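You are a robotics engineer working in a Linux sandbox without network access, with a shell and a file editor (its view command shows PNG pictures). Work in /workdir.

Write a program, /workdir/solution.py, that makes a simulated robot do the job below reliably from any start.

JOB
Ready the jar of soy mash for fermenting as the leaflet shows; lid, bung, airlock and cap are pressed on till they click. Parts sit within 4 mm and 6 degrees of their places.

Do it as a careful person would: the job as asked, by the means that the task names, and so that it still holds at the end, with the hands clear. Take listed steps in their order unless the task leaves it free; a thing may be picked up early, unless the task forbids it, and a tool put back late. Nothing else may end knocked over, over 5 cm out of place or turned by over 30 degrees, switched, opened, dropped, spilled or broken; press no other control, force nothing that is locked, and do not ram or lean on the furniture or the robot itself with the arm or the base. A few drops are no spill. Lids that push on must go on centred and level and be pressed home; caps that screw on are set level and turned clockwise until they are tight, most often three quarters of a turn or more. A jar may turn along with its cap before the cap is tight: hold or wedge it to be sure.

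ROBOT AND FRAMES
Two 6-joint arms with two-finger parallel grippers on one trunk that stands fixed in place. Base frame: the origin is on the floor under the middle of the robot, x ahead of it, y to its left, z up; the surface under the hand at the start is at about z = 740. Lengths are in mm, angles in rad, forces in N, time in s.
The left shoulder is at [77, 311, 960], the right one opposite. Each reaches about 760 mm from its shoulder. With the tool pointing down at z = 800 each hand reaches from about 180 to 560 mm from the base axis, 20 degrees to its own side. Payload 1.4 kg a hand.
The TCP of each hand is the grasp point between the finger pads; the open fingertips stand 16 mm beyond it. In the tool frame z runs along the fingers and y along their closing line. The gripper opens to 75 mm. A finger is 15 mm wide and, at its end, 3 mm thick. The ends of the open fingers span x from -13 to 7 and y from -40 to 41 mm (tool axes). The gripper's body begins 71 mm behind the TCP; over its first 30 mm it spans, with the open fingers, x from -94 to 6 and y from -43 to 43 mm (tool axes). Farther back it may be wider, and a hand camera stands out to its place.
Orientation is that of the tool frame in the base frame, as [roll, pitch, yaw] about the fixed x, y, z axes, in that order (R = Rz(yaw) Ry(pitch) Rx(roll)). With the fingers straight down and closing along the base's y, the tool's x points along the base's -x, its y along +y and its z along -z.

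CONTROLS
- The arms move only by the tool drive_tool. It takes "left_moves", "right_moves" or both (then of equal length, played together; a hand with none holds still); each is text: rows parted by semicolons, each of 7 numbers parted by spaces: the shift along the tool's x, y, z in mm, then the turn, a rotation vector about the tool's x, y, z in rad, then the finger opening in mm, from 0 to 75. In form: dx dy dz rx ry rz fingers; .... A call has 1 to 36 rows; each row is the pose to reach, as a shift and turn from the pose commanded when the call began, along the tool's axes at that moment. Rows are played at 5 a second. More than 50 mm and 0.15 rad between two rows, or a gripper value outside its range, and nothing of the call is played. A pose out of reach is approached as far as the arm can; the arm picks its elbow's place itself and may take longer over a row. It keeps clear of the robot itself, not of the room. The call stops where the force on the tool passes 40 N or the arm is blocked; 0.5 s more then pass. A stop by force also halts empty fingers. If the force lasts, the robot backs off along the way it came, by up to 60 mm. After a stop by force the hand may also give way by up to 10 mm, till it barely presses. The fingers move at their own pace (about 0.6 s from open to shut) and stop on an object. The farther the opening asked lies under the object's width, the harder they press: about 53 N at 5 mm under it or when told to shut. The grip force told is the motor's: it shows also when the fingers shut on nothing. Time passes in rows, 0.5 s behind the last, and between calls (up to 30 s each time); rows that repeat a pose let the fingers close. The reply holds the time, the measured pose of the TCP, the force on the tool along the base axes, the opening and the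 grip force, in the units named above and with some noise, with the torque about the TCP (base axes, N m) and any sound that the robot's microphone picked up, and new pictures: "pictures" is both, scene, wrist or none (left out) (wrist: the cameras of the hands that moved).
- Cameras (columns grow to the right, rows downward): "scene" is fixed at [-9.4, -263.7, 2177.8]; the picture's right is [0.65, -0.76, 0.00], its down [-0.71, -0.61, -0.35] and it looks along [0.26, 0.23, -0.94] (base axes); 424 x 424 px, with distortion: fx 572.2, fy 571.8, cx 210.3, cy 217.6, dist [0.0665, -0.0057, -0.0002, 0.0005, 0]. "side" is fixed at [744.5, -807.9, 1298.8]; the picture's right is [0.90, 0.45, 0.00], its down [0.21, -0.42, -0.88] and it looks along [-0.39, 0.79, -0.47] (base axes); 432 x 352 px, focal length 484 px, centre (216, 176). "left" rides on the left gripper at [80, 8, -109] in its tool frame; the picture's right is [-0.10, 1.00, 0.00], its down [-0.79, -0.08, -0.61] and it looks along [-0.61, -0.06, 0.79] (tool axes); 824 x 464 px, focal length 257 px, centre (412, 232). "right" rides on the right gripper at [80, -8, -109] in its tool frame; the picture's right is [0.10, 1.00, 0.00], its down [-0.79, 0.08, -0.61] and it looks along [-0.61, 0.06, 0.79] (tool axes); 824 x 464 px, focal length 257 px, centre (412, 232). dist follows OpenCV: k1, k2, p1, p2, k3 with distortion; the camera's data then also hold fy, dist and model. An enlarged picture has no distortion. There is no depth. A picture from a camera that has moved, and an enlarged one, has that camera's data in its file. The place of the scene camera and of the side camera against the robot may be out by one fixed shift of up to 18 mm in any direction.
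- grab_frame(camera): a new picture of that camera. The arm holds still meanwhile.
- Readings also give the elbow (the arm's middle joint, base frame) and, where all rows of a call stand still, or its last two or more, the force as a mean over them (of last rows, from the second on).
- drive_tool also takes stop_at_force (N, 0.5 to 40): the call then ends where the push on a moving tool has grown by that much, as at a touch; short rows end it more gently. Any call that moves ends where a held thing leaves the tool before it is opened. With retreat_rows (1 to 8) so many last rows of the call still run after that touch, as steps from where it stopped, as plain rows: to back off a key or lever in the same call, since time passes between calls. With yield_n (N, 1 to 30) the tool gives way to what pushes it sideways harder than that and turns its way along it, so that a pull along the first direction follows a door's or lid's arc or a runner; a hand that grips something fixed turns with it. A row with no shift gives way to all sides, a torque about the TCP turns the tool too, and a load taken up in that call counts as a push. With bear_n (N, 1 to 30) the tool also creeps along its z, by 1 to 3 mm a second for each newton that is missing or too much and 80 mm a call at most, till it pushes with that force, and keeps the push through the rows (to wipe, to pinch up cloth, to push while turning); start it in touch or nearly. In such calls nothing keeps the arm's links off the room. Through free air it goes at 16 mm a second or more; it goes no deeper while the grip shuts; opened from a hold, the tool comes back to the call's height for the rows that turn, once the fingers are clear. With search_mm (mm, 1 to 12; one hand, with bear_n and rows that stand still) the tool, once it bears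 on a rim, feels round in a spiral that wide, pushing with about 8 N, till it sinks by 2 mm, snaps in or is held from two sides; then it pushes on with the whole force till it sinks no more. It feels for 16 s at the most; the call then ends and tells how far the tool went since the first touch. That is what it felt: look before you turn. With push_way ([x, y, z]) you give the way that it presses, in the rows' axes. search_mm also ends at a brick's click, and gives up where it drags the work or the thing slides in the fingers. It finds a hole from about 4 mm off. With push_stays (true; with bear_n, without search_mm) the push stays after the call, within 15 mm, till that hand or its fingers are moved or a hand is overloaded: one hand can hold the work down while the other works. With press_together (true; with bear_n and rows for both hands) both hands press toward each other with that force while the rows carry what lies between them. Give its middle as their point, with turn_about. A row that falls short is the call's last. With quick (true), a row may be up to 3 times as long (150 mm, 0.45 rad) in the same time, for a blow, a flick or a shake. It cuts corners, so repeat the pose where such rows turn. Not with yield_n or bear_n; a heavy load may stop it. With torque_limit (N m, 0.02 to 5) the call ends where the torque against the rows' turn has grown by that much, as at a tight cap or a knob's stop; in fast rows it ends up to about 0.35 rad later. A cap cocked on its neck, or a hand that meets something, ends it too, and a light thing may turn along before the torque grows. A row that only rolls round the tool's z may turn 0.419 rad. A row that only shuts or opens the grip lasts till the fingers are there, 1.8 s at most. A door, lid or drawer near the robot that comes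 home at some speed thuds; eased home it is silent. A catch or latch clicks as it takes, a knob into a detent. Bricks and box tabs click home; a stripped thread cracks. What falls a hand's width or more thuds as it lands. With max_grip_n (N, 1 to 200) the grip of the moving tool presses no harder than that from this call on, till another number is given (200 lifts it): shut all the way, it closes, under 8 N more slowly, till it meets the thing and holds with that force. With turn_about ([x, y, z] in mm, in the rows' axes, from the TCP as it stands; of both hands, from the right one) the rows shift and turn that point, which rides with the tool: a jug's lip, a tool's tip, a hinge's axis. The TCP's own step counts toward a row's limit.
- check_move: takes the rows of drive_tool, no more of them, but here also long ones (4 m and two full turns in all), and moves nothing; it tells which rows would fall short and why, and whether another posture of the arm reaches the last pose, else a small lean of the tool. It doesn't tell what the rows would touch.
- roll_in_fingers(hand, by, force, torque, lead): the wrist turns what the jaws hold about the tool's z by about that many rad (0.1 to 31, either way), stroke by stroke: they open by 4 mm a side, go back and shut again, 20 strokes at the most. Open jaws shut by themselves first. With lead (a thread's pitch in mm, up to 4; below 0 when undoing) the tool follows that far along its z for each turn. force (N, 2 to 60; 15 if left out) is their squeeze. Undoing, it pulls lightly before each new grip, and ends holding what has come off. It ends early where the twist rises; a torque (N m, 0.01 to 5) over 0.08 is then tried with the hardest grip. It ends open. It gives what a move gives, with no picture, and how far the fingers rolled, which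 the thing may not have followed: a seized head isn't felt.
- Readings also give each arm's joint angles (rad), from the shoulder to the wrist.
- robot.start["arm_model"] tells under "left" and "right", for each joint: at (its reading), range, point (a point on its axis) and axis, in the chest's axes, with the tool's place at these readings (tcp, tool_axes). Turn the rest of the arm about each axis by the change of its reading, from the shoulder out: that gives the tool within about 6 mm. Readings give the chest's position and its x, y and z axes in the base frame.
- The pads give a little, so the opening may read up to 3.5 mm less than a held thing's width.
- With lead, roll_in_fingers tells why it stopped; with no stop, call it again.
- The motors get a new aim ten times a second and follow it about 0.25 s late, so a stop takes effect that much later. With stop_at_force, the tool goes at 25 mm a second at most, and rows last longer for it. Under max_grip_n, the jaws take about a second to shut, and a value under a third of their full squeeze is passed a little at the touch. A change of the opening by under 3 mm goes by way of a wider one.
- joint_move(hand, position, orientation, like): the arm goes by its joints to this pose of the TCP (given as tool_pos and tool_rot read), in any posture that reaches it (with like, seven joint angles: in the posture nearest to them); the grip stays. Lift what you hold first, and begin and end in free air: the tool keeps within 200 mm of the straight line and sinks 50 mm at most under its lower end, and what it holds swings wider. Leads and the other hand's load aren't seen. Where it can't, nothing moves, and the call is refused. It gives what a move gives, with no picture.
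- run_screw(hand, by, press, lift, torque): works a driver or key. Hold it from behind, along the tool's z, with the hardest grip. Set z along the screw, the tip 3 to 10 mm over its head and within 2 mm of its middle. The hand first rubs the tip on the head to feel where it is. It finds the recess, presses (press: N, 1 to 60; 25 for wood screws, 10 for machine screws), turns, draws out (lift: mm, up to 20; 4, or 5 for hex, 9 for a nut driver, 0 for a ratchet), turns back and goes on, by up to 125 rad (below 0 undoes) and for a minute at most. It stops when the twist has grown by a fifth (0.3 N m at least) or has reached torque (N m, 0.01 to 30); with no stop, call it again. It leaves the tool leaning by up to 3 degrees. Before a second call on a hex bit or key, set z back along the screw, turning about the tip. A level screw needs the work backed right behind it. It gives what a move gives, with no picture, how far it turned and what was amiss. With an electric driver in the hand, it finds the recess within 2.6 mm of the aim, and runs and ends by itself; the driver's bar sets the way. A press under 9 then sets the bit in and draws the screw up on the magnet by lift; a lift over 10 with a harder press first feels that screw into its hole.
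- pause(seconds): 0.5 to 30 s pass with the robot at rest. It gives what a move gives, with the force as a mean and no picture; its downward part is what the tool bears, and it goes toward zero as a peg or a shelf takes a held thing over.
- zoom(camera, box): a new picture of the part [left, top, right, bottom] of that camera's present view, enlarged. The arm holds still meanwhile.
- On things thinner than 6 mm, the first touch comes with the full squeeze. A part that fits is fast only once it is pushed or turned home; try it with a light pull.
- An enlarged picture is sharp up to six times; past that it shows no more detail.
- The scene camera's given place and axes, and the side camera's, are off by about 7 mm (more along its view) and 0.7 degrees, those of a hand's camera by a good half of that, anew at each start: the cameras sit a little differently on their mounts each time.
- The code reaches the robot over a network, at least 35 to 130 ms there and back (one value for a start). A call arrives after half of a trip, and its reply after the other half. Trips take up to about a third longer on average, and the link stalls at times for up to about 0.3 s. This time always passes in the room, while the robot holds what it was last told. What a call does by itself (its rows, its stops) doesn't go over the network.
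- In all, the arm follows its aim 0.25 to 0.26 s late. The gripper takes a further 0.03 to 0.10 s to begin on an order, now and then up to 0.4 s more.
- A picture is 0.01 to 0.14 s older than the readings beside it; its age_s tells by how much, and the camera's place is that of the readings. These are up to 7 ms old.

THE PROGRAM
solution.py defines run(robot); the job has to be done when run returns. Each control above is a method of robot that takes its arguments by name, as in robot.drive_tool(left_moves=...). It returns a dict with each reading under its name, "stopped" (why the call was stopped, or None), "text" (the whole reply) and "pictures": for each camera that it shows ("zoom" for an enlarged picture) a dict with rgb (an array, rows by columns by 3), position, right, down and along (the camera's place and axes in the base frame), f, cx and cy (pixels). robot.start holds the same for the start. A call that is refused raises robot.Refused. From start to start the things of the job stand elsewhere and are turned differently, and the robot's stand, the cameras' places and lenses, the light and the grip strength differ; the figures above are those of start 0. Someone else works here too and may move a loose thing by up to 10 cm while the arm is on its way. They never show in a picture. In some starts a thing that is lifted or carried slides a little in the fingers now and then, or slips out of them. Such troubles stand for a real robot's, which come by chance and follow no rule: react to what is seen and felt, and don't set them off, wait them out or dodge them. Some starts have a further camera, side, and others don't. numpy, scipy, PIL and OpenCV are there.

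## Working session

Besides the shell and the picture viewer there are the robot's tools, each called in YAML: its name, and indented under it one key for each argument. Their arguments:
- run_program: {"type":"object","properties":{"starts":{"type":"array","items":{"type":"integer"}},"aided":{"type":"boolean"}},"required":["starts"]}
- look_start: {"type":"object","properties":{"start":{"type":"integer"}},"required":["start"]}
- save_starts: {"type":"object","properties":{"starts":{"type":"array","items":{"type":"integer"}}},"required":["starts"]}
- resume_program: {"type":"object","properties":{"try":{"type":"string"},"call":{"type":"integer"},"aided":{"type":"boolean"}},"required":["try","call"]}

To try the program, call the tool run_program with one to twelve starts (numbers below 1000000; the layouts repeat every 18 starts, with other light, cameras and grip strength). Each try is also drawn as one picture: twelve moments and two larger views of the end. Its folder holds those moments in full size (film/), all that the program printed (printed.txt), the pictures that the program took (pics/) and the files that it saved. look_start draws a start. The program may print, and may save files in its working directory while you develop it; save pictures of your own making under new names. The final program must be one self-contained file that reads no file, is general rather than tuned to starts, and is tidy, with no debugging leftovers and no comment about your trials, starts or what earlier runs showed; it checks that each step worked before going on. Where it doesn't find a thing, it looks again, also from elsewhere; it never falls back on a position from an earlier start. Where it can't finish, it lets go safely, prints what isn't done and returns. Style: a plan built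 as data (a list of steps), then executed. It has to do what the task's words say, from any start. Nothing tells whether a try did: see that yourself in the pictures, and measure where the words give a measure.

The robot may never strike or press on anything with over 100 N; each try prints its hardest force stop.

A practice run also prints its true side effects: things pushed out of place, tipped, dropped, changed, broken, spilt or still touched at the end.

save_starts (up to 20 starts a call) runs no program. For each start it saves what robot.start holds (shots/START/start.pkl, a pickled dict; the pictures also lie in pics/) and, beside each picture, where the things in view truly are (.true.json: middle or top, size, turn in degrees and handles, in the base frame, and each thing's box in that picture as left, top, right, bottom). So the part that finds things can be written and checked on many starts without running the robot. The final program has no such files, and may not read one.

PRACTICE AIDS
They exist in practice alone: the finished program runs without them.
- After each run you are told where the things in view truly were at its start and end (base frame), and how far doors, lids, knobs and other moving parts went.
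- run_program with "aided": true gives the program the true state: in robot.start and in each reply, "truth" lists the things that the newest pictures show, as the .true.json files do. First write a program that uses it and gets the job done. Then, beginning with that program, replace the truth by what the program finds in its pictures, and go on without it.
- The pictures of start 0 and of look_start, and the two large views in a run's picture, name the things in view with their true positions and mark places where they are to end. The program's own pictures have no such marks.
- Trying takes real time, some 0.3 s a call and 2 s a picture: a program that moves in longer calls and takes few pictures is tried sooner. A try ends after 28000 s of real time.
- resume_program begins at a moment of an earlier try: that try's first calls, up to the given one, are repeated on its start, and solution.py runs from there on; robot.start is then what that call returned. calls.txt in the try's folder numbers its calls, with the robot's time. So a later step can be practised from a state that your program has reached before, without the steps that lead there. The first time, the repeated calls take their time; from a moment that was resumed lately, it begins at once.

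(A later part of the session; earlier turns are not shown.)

```bash
cd /workdir && ls && wc -l src/*.py main.py
```

```text
__pycache__
ba.py
build.py
dev.py
dev_solution.py
dimfit.py
dims.py
ed.py
ev.sh
fake.py
fits004.pkl
hooks.py
kin.py
ld.py
load.py
lv.py
main.py
mont.py
old
pics
plot.py
probe.py
runs
sb.py
seg.sh
sh.py
shapes.py
shots
solution.py
src
start0
sum.sh
t1.py
t10.py
t11.py
t12.py
t13.py
t14.py
t15.py
t16.py
t17.py
t18.py
t19.py
t2.py
t20.py
t21.py
t22.py
t23.py
t24.py
t25.py
t26.py
t27.py
t28.py
t29.py
t3.py
t30.py
t31.py
t32.py
t33.py
t34.py
t35.py
t36.py
t37.py
t38.py
t39.py
t4.py
t40.py
t41.py
t42.py
t43.py
t44.py
t45.py
t5.py
t6.py
t7.py
t8.py
t9.py
tr.sh
truths.py
vis.py
xp.py
   200 src/10_geometry.py
   367 src/20_vision.py
   118 src/25_shapes.py
    66 src/30_cameras.py
    73 src/35_world.py
   206 src/40_survey.py
   224 src/50_arm.py
   330 src/60_bench.py
   144 src/70_planning.py
   289 src/80_work.py
    58 src/90_run.py
  2095 main.py
  4170 total
```

```bash
cd /workdir && cat src/80_work.py
```

```text
# ---------------------------------------------------------------------------------- the work

def take(bench, step):
    """Measures a part from close by and picks it up; gives the transfer that this begins."""
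    part = step.part
    for _ in range(4):
        before = bench.pose(part)
        bench.suspects.append((part, before.at(part.shape.middle)))
        transfer = plan_transfer(bench, step)
        arm = transfer.arm
        bench.tried.append(transfer.pick)
        bench.move(arm, raised(transfer.pick))
        if part not in bench.look(arm, [part], loose=True):
            raise Setback(f"the {part.name} is not where it was")
        bench.suspects.pop()
        change = misfit(before, bench.pose(part))
        if length(change[:3]) < 6 and length(change[3:]) < 6 * DEGREE:
            break
    tool, site = transfer.pick.carried(before, bench.pose(part)), transfer.hold.site
    arm.opening = site.width + GAPE
    arm.glide(raised(tool, 30))
    arm.glide(tool, 5)
    arm.settle(tool, GRIP_POINT, 1.0)
    if not arm.grips(site):
        raise Setback(f"the fingers missed the {part.name}")
    arm.load, arm.load_seat, arm.hold, arm.misses = part, arm.tool.inverse() * bench.pose(part), transfer.hold, 0
    lift_load(bench, arm)
    bench.forget_clicks()
    return transfer


def lift_load(bench, arm):
    """Lifts the load clear of all things; one that does not come along is let go."""
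    part = arm.load
    if not arm.comes_loose():
        release(bench, arm)
        raise Setback(f"the {part.name} is stuck")
    bench.lift(arm, 25)


def resume(bench, step):
    """The transfer that goes on with a part still in a hand. One that cannot be fitted, or made out, is laid down."""
    for arm in bench.arms:
        if arm.load:
            for cost, tool in rate_places(bench, arm, step, [arm.hold] if arm.misses < 2 else []).values():
                return Transfer(cost, arm, arm.hold, arm.tool, tool)
            put_aside(bench, arm)
    return None


def release(bench, arm):
    """Lets go of the load, opening as far as there is room, and lifts the hand off it."""
    part, obstacles = arm.load, bench.obstacles(without=arm.load)
    bench.marks[part] = Landmark(bench.pose(part), 5, 5, 0.15)
    arm.load = None
    roomy = [gape for gape in (14, 20) if clearance(hand_cloud(arm.width + gape), [arm.tool], obstacles)[0] > 3]
    arm.set_fingers(arm.width + max(roomy, default=8))
    if arm.width < arm.opening - 4:
        raise Setback(f"the fingers do not open from the {part.name}")
    bench.lift(arm, 25)


def lay_down(bench, arm, tool):
    bench.move(arm, raised(tool))
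    arm.glide(tool, 5)
    release(bench, arm)


def put_aside(bench, arm):
    """Lays the load on bare table."""
    places = [place for pose in staging_poses(bench, arm, arm.load)
              for place in rate_holds(bench, arm, arm.load, pose, [arm.hold]).values()]
    if not places:
        raise Setback(f"there is no room for the {arm.load.name}")
    lay_down(bench, arm, min(places, key=lambda place: place[0])[1])


def watch(bench, arm, step, doubt):
    """Measures the held part and its base afresh with both hands' cameras; where these disagree, again and more widely."""
    expected, things = bench.pose(step.base).position, [step.base, step.part]
    for first, doubt, witnesses in (arm, doubt, 2), (arm.partner, doubt + 3, 2), (arm, doubt + 5, 1):
        bench.marks[step.part] = Landmark(bench.pose(step.part), doubt, doubt, 1.5 * DEGREE * doubt)
        bench.stand(step.base, expected, doubt)
        looks = [bench.look(hand, things) for hand in (first, first.partner)]
        quality = {thing: max(found.get(thing, 0) for found in looks) for thing in things}
        if min(quality.values()) > 0.6 and sum(step.part in found for found in looks) >= witnesses:
            arm.load_seat = arm.tool.inverse() * bench.marks[step.part].pose
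            return bench.shift_assembly(step.base, bench.pose(step.base).position - expected)
    missing = min(things, key=quality.get)
    if missing is step.base:
        del bench.marks[missing]
    else:
        arm.misses += 1
    raise Setback(f"the {missing.name} is not to be seen")


def tool_for(bench, arm, pose):
    """The tool pose that brings the load to a pose."""
    return arm.tool.carried(bench.pose(arm.load), pose)


def align(bench, arm, step):
    """Brings the held part upright and centred, just over the mouth of its base."""
    for tolerance in 0.6, 0.7, 0.8, 1.0, 1.2, 1.5, 2.0:
        goal = tool_for(bench, arm, over_base(bench, step, step.entry + 4))
        if length(goal.position - arm.tool.position) > 4:
            arm.glide(goal, 4)
        arm.settle(goal, arm.load_seat.position)
        watch(bench, arm, step, 1.5)
        miss = misfit(bench.pose(step.part), over_base(bench, step, step.entry + 4))
        if length(miss[:2]) < tolerance and -4 < miss[2] < 3 and length(miss[3:]) < 2.5 * DEGREE:
            return
    raise Setback(f"the {step.part.name} does not come into line")


def lower(bench, arm, step):
    """Lowers the held part into its base and tells whether it went in.

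    A part that is yet to be pressed or centred stops short of its seat; any other goes as deep as the fingers have room.
    """
    def depth():
        return over_base(bench, step, step.entry).position[2] - bench.pose(step.part).position[2]

    depths = step.depth + np.arange(1 if step.press or step.centred else step.slide + 1)
    tools = [tool_for(bench, arm, over_base(bench, step, height)) for height in step.entry - depths]
    gaps = clearance(hand_cloud(arm.width + 9), [tool.moved(-7 * UP) for tool in tools], bench.obstacles(without=step.part))
    last = max(np.cumprod(gaps > 0).sum() - 1, 0)
    for _ in range(3):
        if depths[last] - depth() > 10 and depth() > 2:
            arm.glide(tools[last], 3)
        elif depths[last] - depth() > 1.5:
            arm.dip(min(depths[last] - depth(), 8))
    return depth() > min(depths[last] / 2, depths[last] - 2.5)


def centre(bench, arm):
    """Brings the held part onto the jar's axis; a weight takes the plate along by its stem."""
    height = bench.pose(arm.load).position[2] - bench.pose(JAR).position[2]
    arm.settle(tool_for(bench, arm, Pose(bench.pose(JAR).at(height))), arm.load_seat.position, 0.5)


def approach(bench, step, transfer):
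    """Takes the working hand over the base of a step, and the other to where it can watch."""
    bench.tried.append(transfer.place)
    bench.move(transfer.arm, transfer.place.moved(UP * (step.depth + 25)))
    bench.move(transfer.arm.partner, watch_post(bench, step, transfer))


def insert(bench, step, transfer):
    """Carries the held part to its base, puts it in and lets go."""
    arm = transfer.arm
    approach(bench, step, transfer)
    watch(bench, arm, step, 5)
    arm.glide(tool_for(bench, arm, over_base(bench, step, step.entry + 14)))
    for _ in range(4):
        align(bench, arm, step)
        entered = lower(bench, arm, step)
        if entered and step.centred:
            centre(bench, arm)
        if entered or not arm.comes_loose():
            return release(bench, arm)
        arm.glide(tool_for(bench, arm, over_base(bench, step, step.entry + 10)), 4)
        watch(bench, arm, step, 3)
    raise Setback(f"the {step.part.name} does not go in")


def check(bench, arm, step, proud=0.0):
    """Measures whether a part sits in its place, or at most so far proud of it; a no is measured twice.

    A part that is not seen on its base at all is no longer among the known things.
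    """
    for hands, doubt in ((arm, arm.partner), 2.5), ((arm.partner, arm), 6):
        expected = over_base(bench, step, step.seat + proud / 3)
        bench.marks[step.part] = Landmark(expected, doubt, doubt + proud / 3, 1.5 * DEGREE * doubt)
        quality = max(bench.look(hand, [step.part, step.base]).get(step.part, 0) for hand in hands)
        miss = misfit(over_base(bench, step, step.seat), bench.pose(step.part))
        seen = quality > 0.6 and miss[2] > -4
        in_line = length(miss[:2]) < (2.5 if step.centred and step.base is JAR else 4)
        if seen and in_line and miss[2] < 3.5 + proud and length(miss[3:]) < (8 if proud else 5) * DEGREE:
            return True
    if not seen:
        del bench.marks[step.part]
    return False


def poise(bench, arm, step):
    """Brings a hand over a part, at a pitch at which it can press on it, unless it stands so."""
    press, seated = step.press, over_base(bench, step, step.seat)
    if abs(180 - arm.tool.tilt / DEGREE - press.pitches[0]) > 10:
        holds = [Hold(Site(press.height + 10, press.span), pitch * DEGREE) for pitch in press.pitches]
        hover = step.part.shape.height - press.height + 15
        for _, tool in list(rate_holds(bench, arm, step.part, seated, holds, 0, hover).values())[:1]:
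            bench.move(arm, raised(tool, hover))
            bench.look(arm, [step.part, step.base])


def touch(bench, arm, step):
    """Sets the fingertips on the middle of a part."""
    arm.set_fingers(step.press.span)
    for height, tolerance in (step.press.height + 9, 1.5), (step.press.height + 4, 1.0):
        over = arm.tool.moved(bench.pose(step.part).at(height) - arm.tool.outward(FINGERTIP))
        arm.glide(over, 4)
        arm.settle(over, FINGERTIP, tolerance)
    arm.dip(arm.tool.outward(FINGERTIP)[2] - over_base(bench, step, step.seat).at(step.press.height)[2])


def pinch(bench, arm, step, force):
    """Takes a part so lightly that the pads slip under little more than a force."""
    around = arm.tool.moved(bench.pose(step.part).at(step.press.height) - arm.tool.outward(GRIP_POINT))
    arm.glide(around, 5)
    arm.settle(around, GRIP_POINT, 0.8)
    arm.set_fingers(step.press.span)
    arm.set_fingers(0, 8, max_grip_n=force / 2)


def press_home(bench, arm, step):
    """Presses a part straight down, harder each time, until it clicks.

    A firm grip or a push off the middle could pry the bung loose at the moment when a part above it snaps in.
    """
    poise(bench, arm, step)
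    if not step.press.pinched:
        touch(bench, arm, step)
    for force in step.press.forces:
        if bench.latched([*bench.done, step]):
            break
        if step.press.pinched:
            pinch(bench, arm, step, force)
        with contextlib.suppress(Setback):
            arm.press(force)
        if step.press.pinched:
            arm.set_fingers(step.press.span)
    bench.lift(arm, 20)


def secure(bench, arm, step):
    """Tells whether a part that was let go is home: seen in its place, or heard to click when pressed there."""
    if not step.press:
        return check(bench, arm, step)
    if not bench.clicked and check(bench, arm, step, step.entry - step.seat - 4.5):
        press_home(bench, arm, step)
    if bench.clicked:
        bench.stand(step.part, over_base(bench, step, step.seat).position)
    return bench.clicked


def inspect(bench, step):
    """Takes both hands to where they see the place of a part, and gives the one that could press on it."""
    bench.marks[step.part] = Landmark(over_base(bench, step, step.seat))
    places = [Transfer(cost, arm, hold, tool, tool) for arm in bench.arms
              for hold, (cost, tool) in rate_places(bench, arm, step, possible_holds(step.part)).items()]
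    if not places:
        raise Setback(f"the {step.base.name} is out of reach")
    transfer = min(places, key=lambda place: place.cost)
    approach(bench, step, transfer)
    return transfer.arm


def fit(bench, step):
    """Does one step of the plan. A part that is nowhere on the table may be in its place already."""
    bench.seek(step.base)
    if step.part not in bench.marks and secure(bench, inspect(bench, step), step):
        return
    bench.seek(step.part)
    for _ in range(5):
        transfer = resume(bench, step) or take(bench, step)
        if not transfer.final:
            lay_down(bench, transfer.arm, transfer.place)
            continue
        insert(bench, step, transfer)
        if secure(bench, transfer.arm, step):
            return
        if step.part not in bench.marks:
            break
    raise Setback(f"the {step.part.name} does not stay in its place")


def withdraw(bench):
    """Frees the hands after a setback. A part that is still well held stays in its hand."""
    for arm in bench.arms:
        if arm.load and not arm.grips(arm.hold.site):
            del bench.marks[arm.load]
            arm.load = None
        if arm.load:
            lift_load(bench, arm)
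            continue
        if arm.opening == 0:
            arm.set_fingers(arm.width + 8)
        bench.lift(arm, 10)
```

```bash
cd /workdir && cat src/10_geometry.py src/25_shapes.py src/90_run.py
```

```text
"""Readies the jar of soy mash for fermenting, part by part, as its leaflet shows.

Every part is a body of revolution, so its pose is measured by fitting its outline to a picture.
The same sightings calibrate arms and cameras. Lengths are in mm, angles in rad, forces in N.
"""
import contextlib
import itertools
from dataclasses import dataclass

import cv2
import numpy as np
from scipy.linalg import block_diag
from scipy.ndimage import gaussian_filter1d
from scipy.spatial import cKDTree
from scipy.spatial.transform import Rotation

UP = np.array([0.0, 0.0, 1.0])
DEGREE = np.pi / 180
TABLE = 740.0


class Setback(Exception):
    """An attempt at a step did not work out."""


# ---------------------------------------------------------------------------------- geometry

def length(vector):
    return np.linalg.norm(vector, axis=-1)


def unit(vector):
    return vector / np.maximum(length(vector), 1e-12)[..., None]


def skew(v):
    return np.array([[0, -v[2], v[1]], [v[2], 0, -v[0]], [-v[1], v[0], 0]])


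def turn(vector):
    """The rotation matrix of a rotation vector."""
    return cv2.Rodrigues(np.array(vector, float))[0]


def turn_vector(matrix):
    return Rotation.from_matrix(matrix).as_rotvec()


def angle_about(axis, start, end):
    return np.arctan2(axis @ skew(start) @ end, start @ end - (start @ axis) * (end @ axis))


def swing(start, end):
    """The rotation vector of the shortest turn from one direction to another."""
    normal = skew(start) @ end
    if length(normal) < 1e-9:
        return np.zeros(3) if start @ end > 0 else np.pi * unit(np.cross(start, [0.6, 0.8, 0.0]))
    return unit(normal) * np.arctan2(length(normal), start @ end)


def heading(angle):
    return np.stack([np.cos(angle), np.sin(angle), 0.0 * angle], -1)


def all_round(count):
    return np.linspace(0, 2 * np.pi, count, endpoint=False)


class Pose:
    """A rigid frame. A part's frame has its origin at its foot and its z along its axis."""

    def __init__(self, position, rotation=np.eye(3)):
        self.position = np.array(position, float)
        self.rotation = rotation

    @staticmethod
    def along(position, axis):
        return Pose(position, turn(swing(UP, axis)))

    @property
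    def axis(self):
        return self.rotation[:, 2]

    @property
    def tilt(self):
        return length(swing(UP, self.axis))

    def __mul__(self, other):
        return Pose(self.outward(other.position), self.rotation @ other.rotation)

    def inverse(self):
        return Pose(-self.position @ self.rotation, self.rotation.T)

    def outward(self, points):
        return np.asarray(points) @ self.rotation.T + self.position

    def inward(self, points):
        return (points - self.position) @ self.rotation

    def at(self, height):
        return self.position + height * self.axis

    def moved(self, shift, spin=(0, 0, 0)):
        return Pose(self.position + shift, turn(spin) @ self.rotation)

    def step_to(self, other):
        """The shift and the rotation vector that lead to another pose."""
        return np.r_[other.position - self.position, turn_vector(other.rotation @ self.rotation.T)]

    def carried(self, start, end):
        """This pose, moved along with a part that goes from one pose to another without spinning."""
        rotation = turn(swing(start.axis, end.axis))
        return Pose(end.position + rotation @ (self.position - start.position), rotation @ self.rotation)

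    def toward(self, other, share):
        step = share * self.step_to(other)
        return self.moved(step[:3], step[3:])


def tool_rotation(azimuth, pitch):
    """The tool pointing down, then raised by pitch toward the azimuth; its jaws close level."""
    return turn(azimuth * UP) @ turn([0, -pitch, 0]) @ np.diag([-1.0, 1.0, -1.0])


class Chain:
    """The kinematics of one arm, as the robot describes them."""

    JOINTS = [0, 1, 3, 4, 5, 6]
    WEIGHTS = np.array([1, 1, 1, 200, 200, 200.0])

    def __init__(self, start, side):
        model = start["arm_model"][side]
        chest = np.array(start["chest position"])
        self.rest = np.array(model["at"])[self.JOINTS]
        self.low, self.high = np.array(model["range"])[self.JOINTS].T
        self.low[2] += 0.45  # the force that is reckoned for a nearly straight arm would stop it
        self.points = np.array(model["point"])[self.JOINTS] + chest
        self.axes = unit(np.array(model["axis"])[self.JOINTS])
        self.tool = Pose(model["tcp"] + chest, Rotation.from_matrix(np.transpose(model["tool_axes"])).as_matrix())

    def lay_out(self, joints):
        """The tool's pose, and each joint's axis with a point on it."""
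        rotation, shift = np.eye(3), np.zeros(3)
        axes, points = np.empty((6, 3)), np.empty((6, 3))
        for i, angle in enumerate(joints - self.rest):
            axes[i], points[i] = rotation @ self.axes[i], rotation @ self.points[i] + shift
            rotation = rotation @ turn(self.axes[i] * angle)
            shift = points[i] - rotation @ self.points[i]
        return Pose(shift, rotation) * self.tool, axes, points

    def forward(self, joints, point=np.zeros(3)):
        """The tool's pose, and the Jacobian of a point that rides with it."""
        tool, axes, points = self.lay_out(joints)
        return tool, np.vstack([np.cross(axes, tool.outward(point) - points).T, axes.T])

    def links(self, joints):
        """Points along the arm, from the shoulder to the hand."""
        points = self.lay_out(joints)[2][[1, 2, 3, 5]]
        return np.linspace(points[:-1], points[1:], 9).reshape(-1, 3)

    def inverse(self, goal, joints, low=-np.inf, high=np.inf):
        """The joint angles, between some bounds, that come nearest to a tool pose."""
        for _ in range(40):
            tool, jacobian = self.forward(joints)
            jacobian, miss = jacobian * self.WEIGHTS[:, None], tool.step_to(goal) * self.WEIGHTS
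            pull = jacobian.T @ miss
            free = ((joints > low) | (pull > 0)) & ((joints < high) | (pull < 0))
            step = np.linalg.solve(jacobian.T @ jacobian * np.outer(free, free) + 30 * np.eye(6), pull * free)
            moved = np.clip(joints + step * min(1, 0.4 / max(abs(step).max(), 1e-9)), low, high)
            if abs(moved - joints).max() < 2e-5:
                break
            joints = moved
        return joints

    def solve(self, goal):
        """The joint angles for a tool pose with the elbow up, in closed form; None if it is out of reach."""
        (waist, hinge, _, _, yaw, roll), points = self.axes, self.points
        wrist = points[5] + roll * ((points[4] - points[5]) @ roll)
        target = goal.outward(self.tool.inward(wrist)) - points[0]
        swivel = angle_about(waist, wrist - points[0], target)
        back = turn(-swivel * waist)
        rotation = back @ goal.rotation @ self.tool.rotation.T
        pointing = rotation @ roll
        across = unit(skew(hinge) @ pointing) * np.sign(yaw @ skew(hinge) @ roll)
        pitch = angle_about(hinge, yaw, across)
        pitched = turn(pitch * hinge)
        upper, fore = points[2] - points[1], points[3] - points[2]
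        span = back @ target + points[0] - pitched @ (wrist - points[3]) - points[1]
        cosine = (span @ span - upper @ upper - fore @ fore) / (2 * length(upper) * length(fore))
        if abs(cosine) > 1:
            return None
        elbow = np.arccos(cosine) - angle_about(hinge, upper, fore)
        shoulder = angle_about(hinge, upper + turn(elbow * hinge) @ fore, span)
        joints = self.rest + [swivel, shoulder, elbow, pitch - shoulder - elbow,
                              angle_about(across, pitched @ roll, pointing), angle_about(pointing, across, rotation @ yaw)]
        return (joints + np.pi) % (2 * np.pi) - np.pi

    def spare(self, joints):
        """How far each joint is from its limits."""
        return np.minimum(joints - self.low, self.high - joints)
# ---------------------------------------------------------------------------------- the things and the plan

def tube(inner, outer, low, high):
    return [(inner, low), (outer, low), (outer, high), (inner, high)]


@dataclass
class Colour:
    """A colour against the table's: the logarithms of red to green, blue to green and brightness."""

    mean: tuple
    spread: tuple

    def likeness(self, tints):
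        return (1 / (1 + (((tints - np.float32(self.mean)) / np.float32(self.spread)) ** 2).sum(-1) ** 2))


@dataclass
class Site:
    """Where the fingers take a part: at a height on its axis, or so far aside of it; and how wide it is there."""

    height: float
    width: float
    aside: float = 0.0
    cost: float = 0.0


@dataclass(eq=False)
class Thing:
    """A thing on the table; rests lists the tilts, in degrees, at which it can lie there."""

    name: str
    shape: Shape
    colour: Colour
    weight: float = 0.0
    sites: tuple = ()
    rests: tuple = (0,)


@dataclass
class Press:
    """How a part is pressed till it clicks: at which height on it, with the fingers how far apart, and the forces to try."""

    height: float
    span: float
    forces: tuple
    pitches: tuple = (36, 42, 48)  # of the tool, in degrees, the best first
    pinched: bool = False  # between the pads, not under the fingertips


@dataclass
class Step:
    """Puts a part on the axis of its base. The heights are those of the part's foot over the base's foot."""

    part: Thing
    base: Thing
    entry: float  # where it could first touch
    seat: float  # where it is home
    slide: float = 0.0  # how far above its seat it may be let go
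    press: Press = None  # for a part that clicks home
    centred: bool = False  # for a part that nothing but the hand centres in the jar

    def __str__(self):
        return f"fit the {self.part.name} to the {self.base.name}"

    @property
    def depth(self):
        """How far the part must be led in."""
        return self.entry - self.seat - self.slide


CLOTH = Colour((0, 0, -0.05), (0.06, 0.06, 0.6))
WOOD = Colour((0.19, -0.14, 0.15), (0.14, 0.12, 0.4))
WHITE = Colour((0.14, 0.08, 0.3), (0.09, 0.09, 0.35))
PAPER = Colour((0.17, 0.05, 0.3), (0.12, 0.12, 0.4))
BROWN = Colour((0.5, -0.35, -0.6), (0.3, 0.25, 0.5))
GREY = Colour((0.155, 0.025, -0.03), (0.07, 0.06, 0.3))

JAR = Thing("jar", Shape(tube(53.2, 54, 63, 73), tube(0, 49.7, 4.5, 67.5)), Colour((0.38, -0.13, -0.4), (0.3, 0.25, 0.5)))
GLASS = Shape([(0, 0), (54, 0), (54, 100.5), (46.5, 100.5), (46.5, 120), (43, 120), (43, 67.5), (0, 67.5)])
TOWER = Shape(tube(0, 30, -70, 22))  # the room left round the capped airlock, which a light knock unlatches
SLEEVE = Thing("sleeve", Shape(tube(2.8, 8, 10, 75.5)), Colour((0.1, 0.05, 0.1), (0.15, 0.12, 0.6)))
SLEEVE_OFFSET = 79.2
LOW_POST = Thing("low post", Shape(tube(5, 12, 0, 20)), BROWN)
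HIGH_POST = Thing("high post", Shape(tube(3, 10, 0, 40)), BROWN)
PLATE = Thing("pressing plate", Shape([(0, 0), (39.5, 0), (41.5, 2), (41.5, 5), (6, 5), (6, 46), (5, 47), (0, 47)]),
              WHITE, 0.36, (Site(39, 12),))
WEIGHTS = [Thing(name, Shape([(6.9, 0), (27, 0), (27, 16), (7.9, 16), (6.9, 15)]), GREY, 0.77, (Site(15, 54),))
           for name in ("first weight", "second weight")]
RING = Thing("sealing ring", Shape([(49, 0), (53.8, 0), (53.8, 9), (48, 9), (48, 1)]),
             Colour((0.75, -0.53, -0.4), (0.3, 0.22, 0.5)), 0.2, (Site(11.5, 6, 51), Site(11.5, 6, -51)))
LID = Thing("lid", Shape([(10.3, 10), (47.5, 10), (47.5, 0), (52.5, 0), (52.5, 14), (25, 14), (25, 30), (11.1, 30), (10.3, 29.2)]),
            WHITE, 0.85, (Site(25, 50),))
BUNG = Thing("bung", Shape([(4.9, 0), (9.2, 0), (10, 0.8), (10, 11), (15, 11), (15, 22), (5.5, 22), (4.9, 21.4)]),
             Colour((0.14, 0.08, -1.4), (0.15, 0.15, 0.7)), 0.1, (Site(21.5, 30), Site(17, 30, cost=1)), (0, 90, 180))
AIRLOCK = Thing("airlock", Shape([(0, 0), (3.35, 0), (4.55, 1.2), (4.55, 20.6), (17, 20.6), (17, 66), (14, 66), (14, 24), (0, 24)],
                                 clear=True),
                Colour((0.07, 0.09, -0.08), (0.09, 0.07, 0.35)), 0.18, (Site(50, 34), Site(42, 34, cost=1)), (0, 90, 180))
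FLOAT = Thing("float", Shape([(0, 0), (11, 0), (11, 27), (10, 28), (0, 28)]),
              Colour((-0.55, -0.4, -0.1), (0.38, 0.25, 0.6)), 0.05, (Site(25, 22), Site(17, 22, cost=1)), (0, 90))
CAP = Thing("cap", Shape([(0, 10), (17.5, 10), (17.5, 0), (21, 0), (21, 13), (20, 14), (0, 14)]),
            Colour((1.15, -0.08, -0.9), (0.55, 0.25, 0.7)), 0.1, (Site(11.5, 42), Site(7, 42, cost=1)), (0, 90, 180))
THERMOMETER = Thing("thermometer", Shape([(0, 0), (1, 0), (2.5, 3.5), (2.5, 54), (15, 54), (16, 55), (16, 66.2), (15, 67.2), (0, 67.2)]),
                    Colour((0.14, 0.05, -0.1), (0.09, 0.1, 0.9)), 0.25, (Site(60.5, 32), Site(40, 5, cost=2), Site(28, 5, cost=3)), (76, 90, 180))

LEVEL = (85, 78, 70, 60, 50)  # a level tool presses with the least push to the side
PLAN = [
    Step(PLATE, JAR, entry=120, seat=65.5, slide=6, centred=True),
    Step(WEIGHTS[0], PLATE, entry=47, seat=5, slide=28, centred=True),
    Step(WEIGHTS[1], PLATE, entry=47, seat=21, slide=16, centred=True),
    Step(RING, JAR, entry=120, seat=100.5, slide=19),
    Step(LID, JAR, entry=120, seat=110, slide=2, press=Press(30, 30, (11, 16, 20, 24))),
    Step(BUNG, LID, entry=30, seat=20, slide=4, press=Press(22, 16, (4, 7, 11, 16))),
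    Step(AIRLOCK, BUNG, entry=22, seat=2, slide=8, press=Press(25, 48, (3.5, 4.5, 6), LEVEL, pinched=True)),
    Step(FLOAT, AIRLOCK, entry=66, seat=30, slide=30),
    Step(CAP, AIRLOCK, entry=66, seat=56, slide=5, press=Press(14, 0, (2.5, 4, 6, 9), LEVEL)),
    Step(THERMOMETER, SLEEVE, entry=75.5, seat=21.5, slide=36),
]
# ---------------------------------------------------------------------------------- the job

TROUBLES = Setback, ValueError, ArithmeticError, cv2.error


def persist(bench, action, *arguments):
    """Tries an action until it works, and tells whether it did. Each new try starts from a fresh survey."""
    for setbacks in range(12):
        try:
            if setbacks:
                withdraw(bench)
                bench.survey()
            action(bench, *arguments)
            return True
        except (*TROUBLES, bench.robot.Refused) as trouble:
            print(f"Setback: {trouble}.")
    return False


def prepare(bench):
    if bench.overview is None:
        bench.survey()
    bench.calibrate()
    bench.seek(JAR)
    for step in PLAN:  # a part that is out of sight could be in the way
        with contextlib.suppress(Setback):
            bench.seek(step.part)


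def finish(bench):
    """Lays down what a hand still holds, and takes both hands clear."""
    for arm in bench.arms:
        if arm.load:
            put_aside(bench, arm)
    bench.park()


def carry_out(bench, plan):
    for step in plan:
        if not persist(bench, fit, step):
            return
        bench.complete(step)


def report(bench, cleared):
    undone = [str(step) for step in PLAN[len(bench.done):]]
    if not bench.latched(bench.done):
        undone.append("press home a part that was heard to pop loose again")
    if not cleared:
        undone.append("take the hands clear")
    print("Not done: " + "; ".join(undone) + "." if undone else "The jar is ready.")


def run(robot):
    bench = Bench(robot)
    if persist(bench, prepare):
        carry_out(bench, PLAN)
    report(bench, persist(bench, finish))
```

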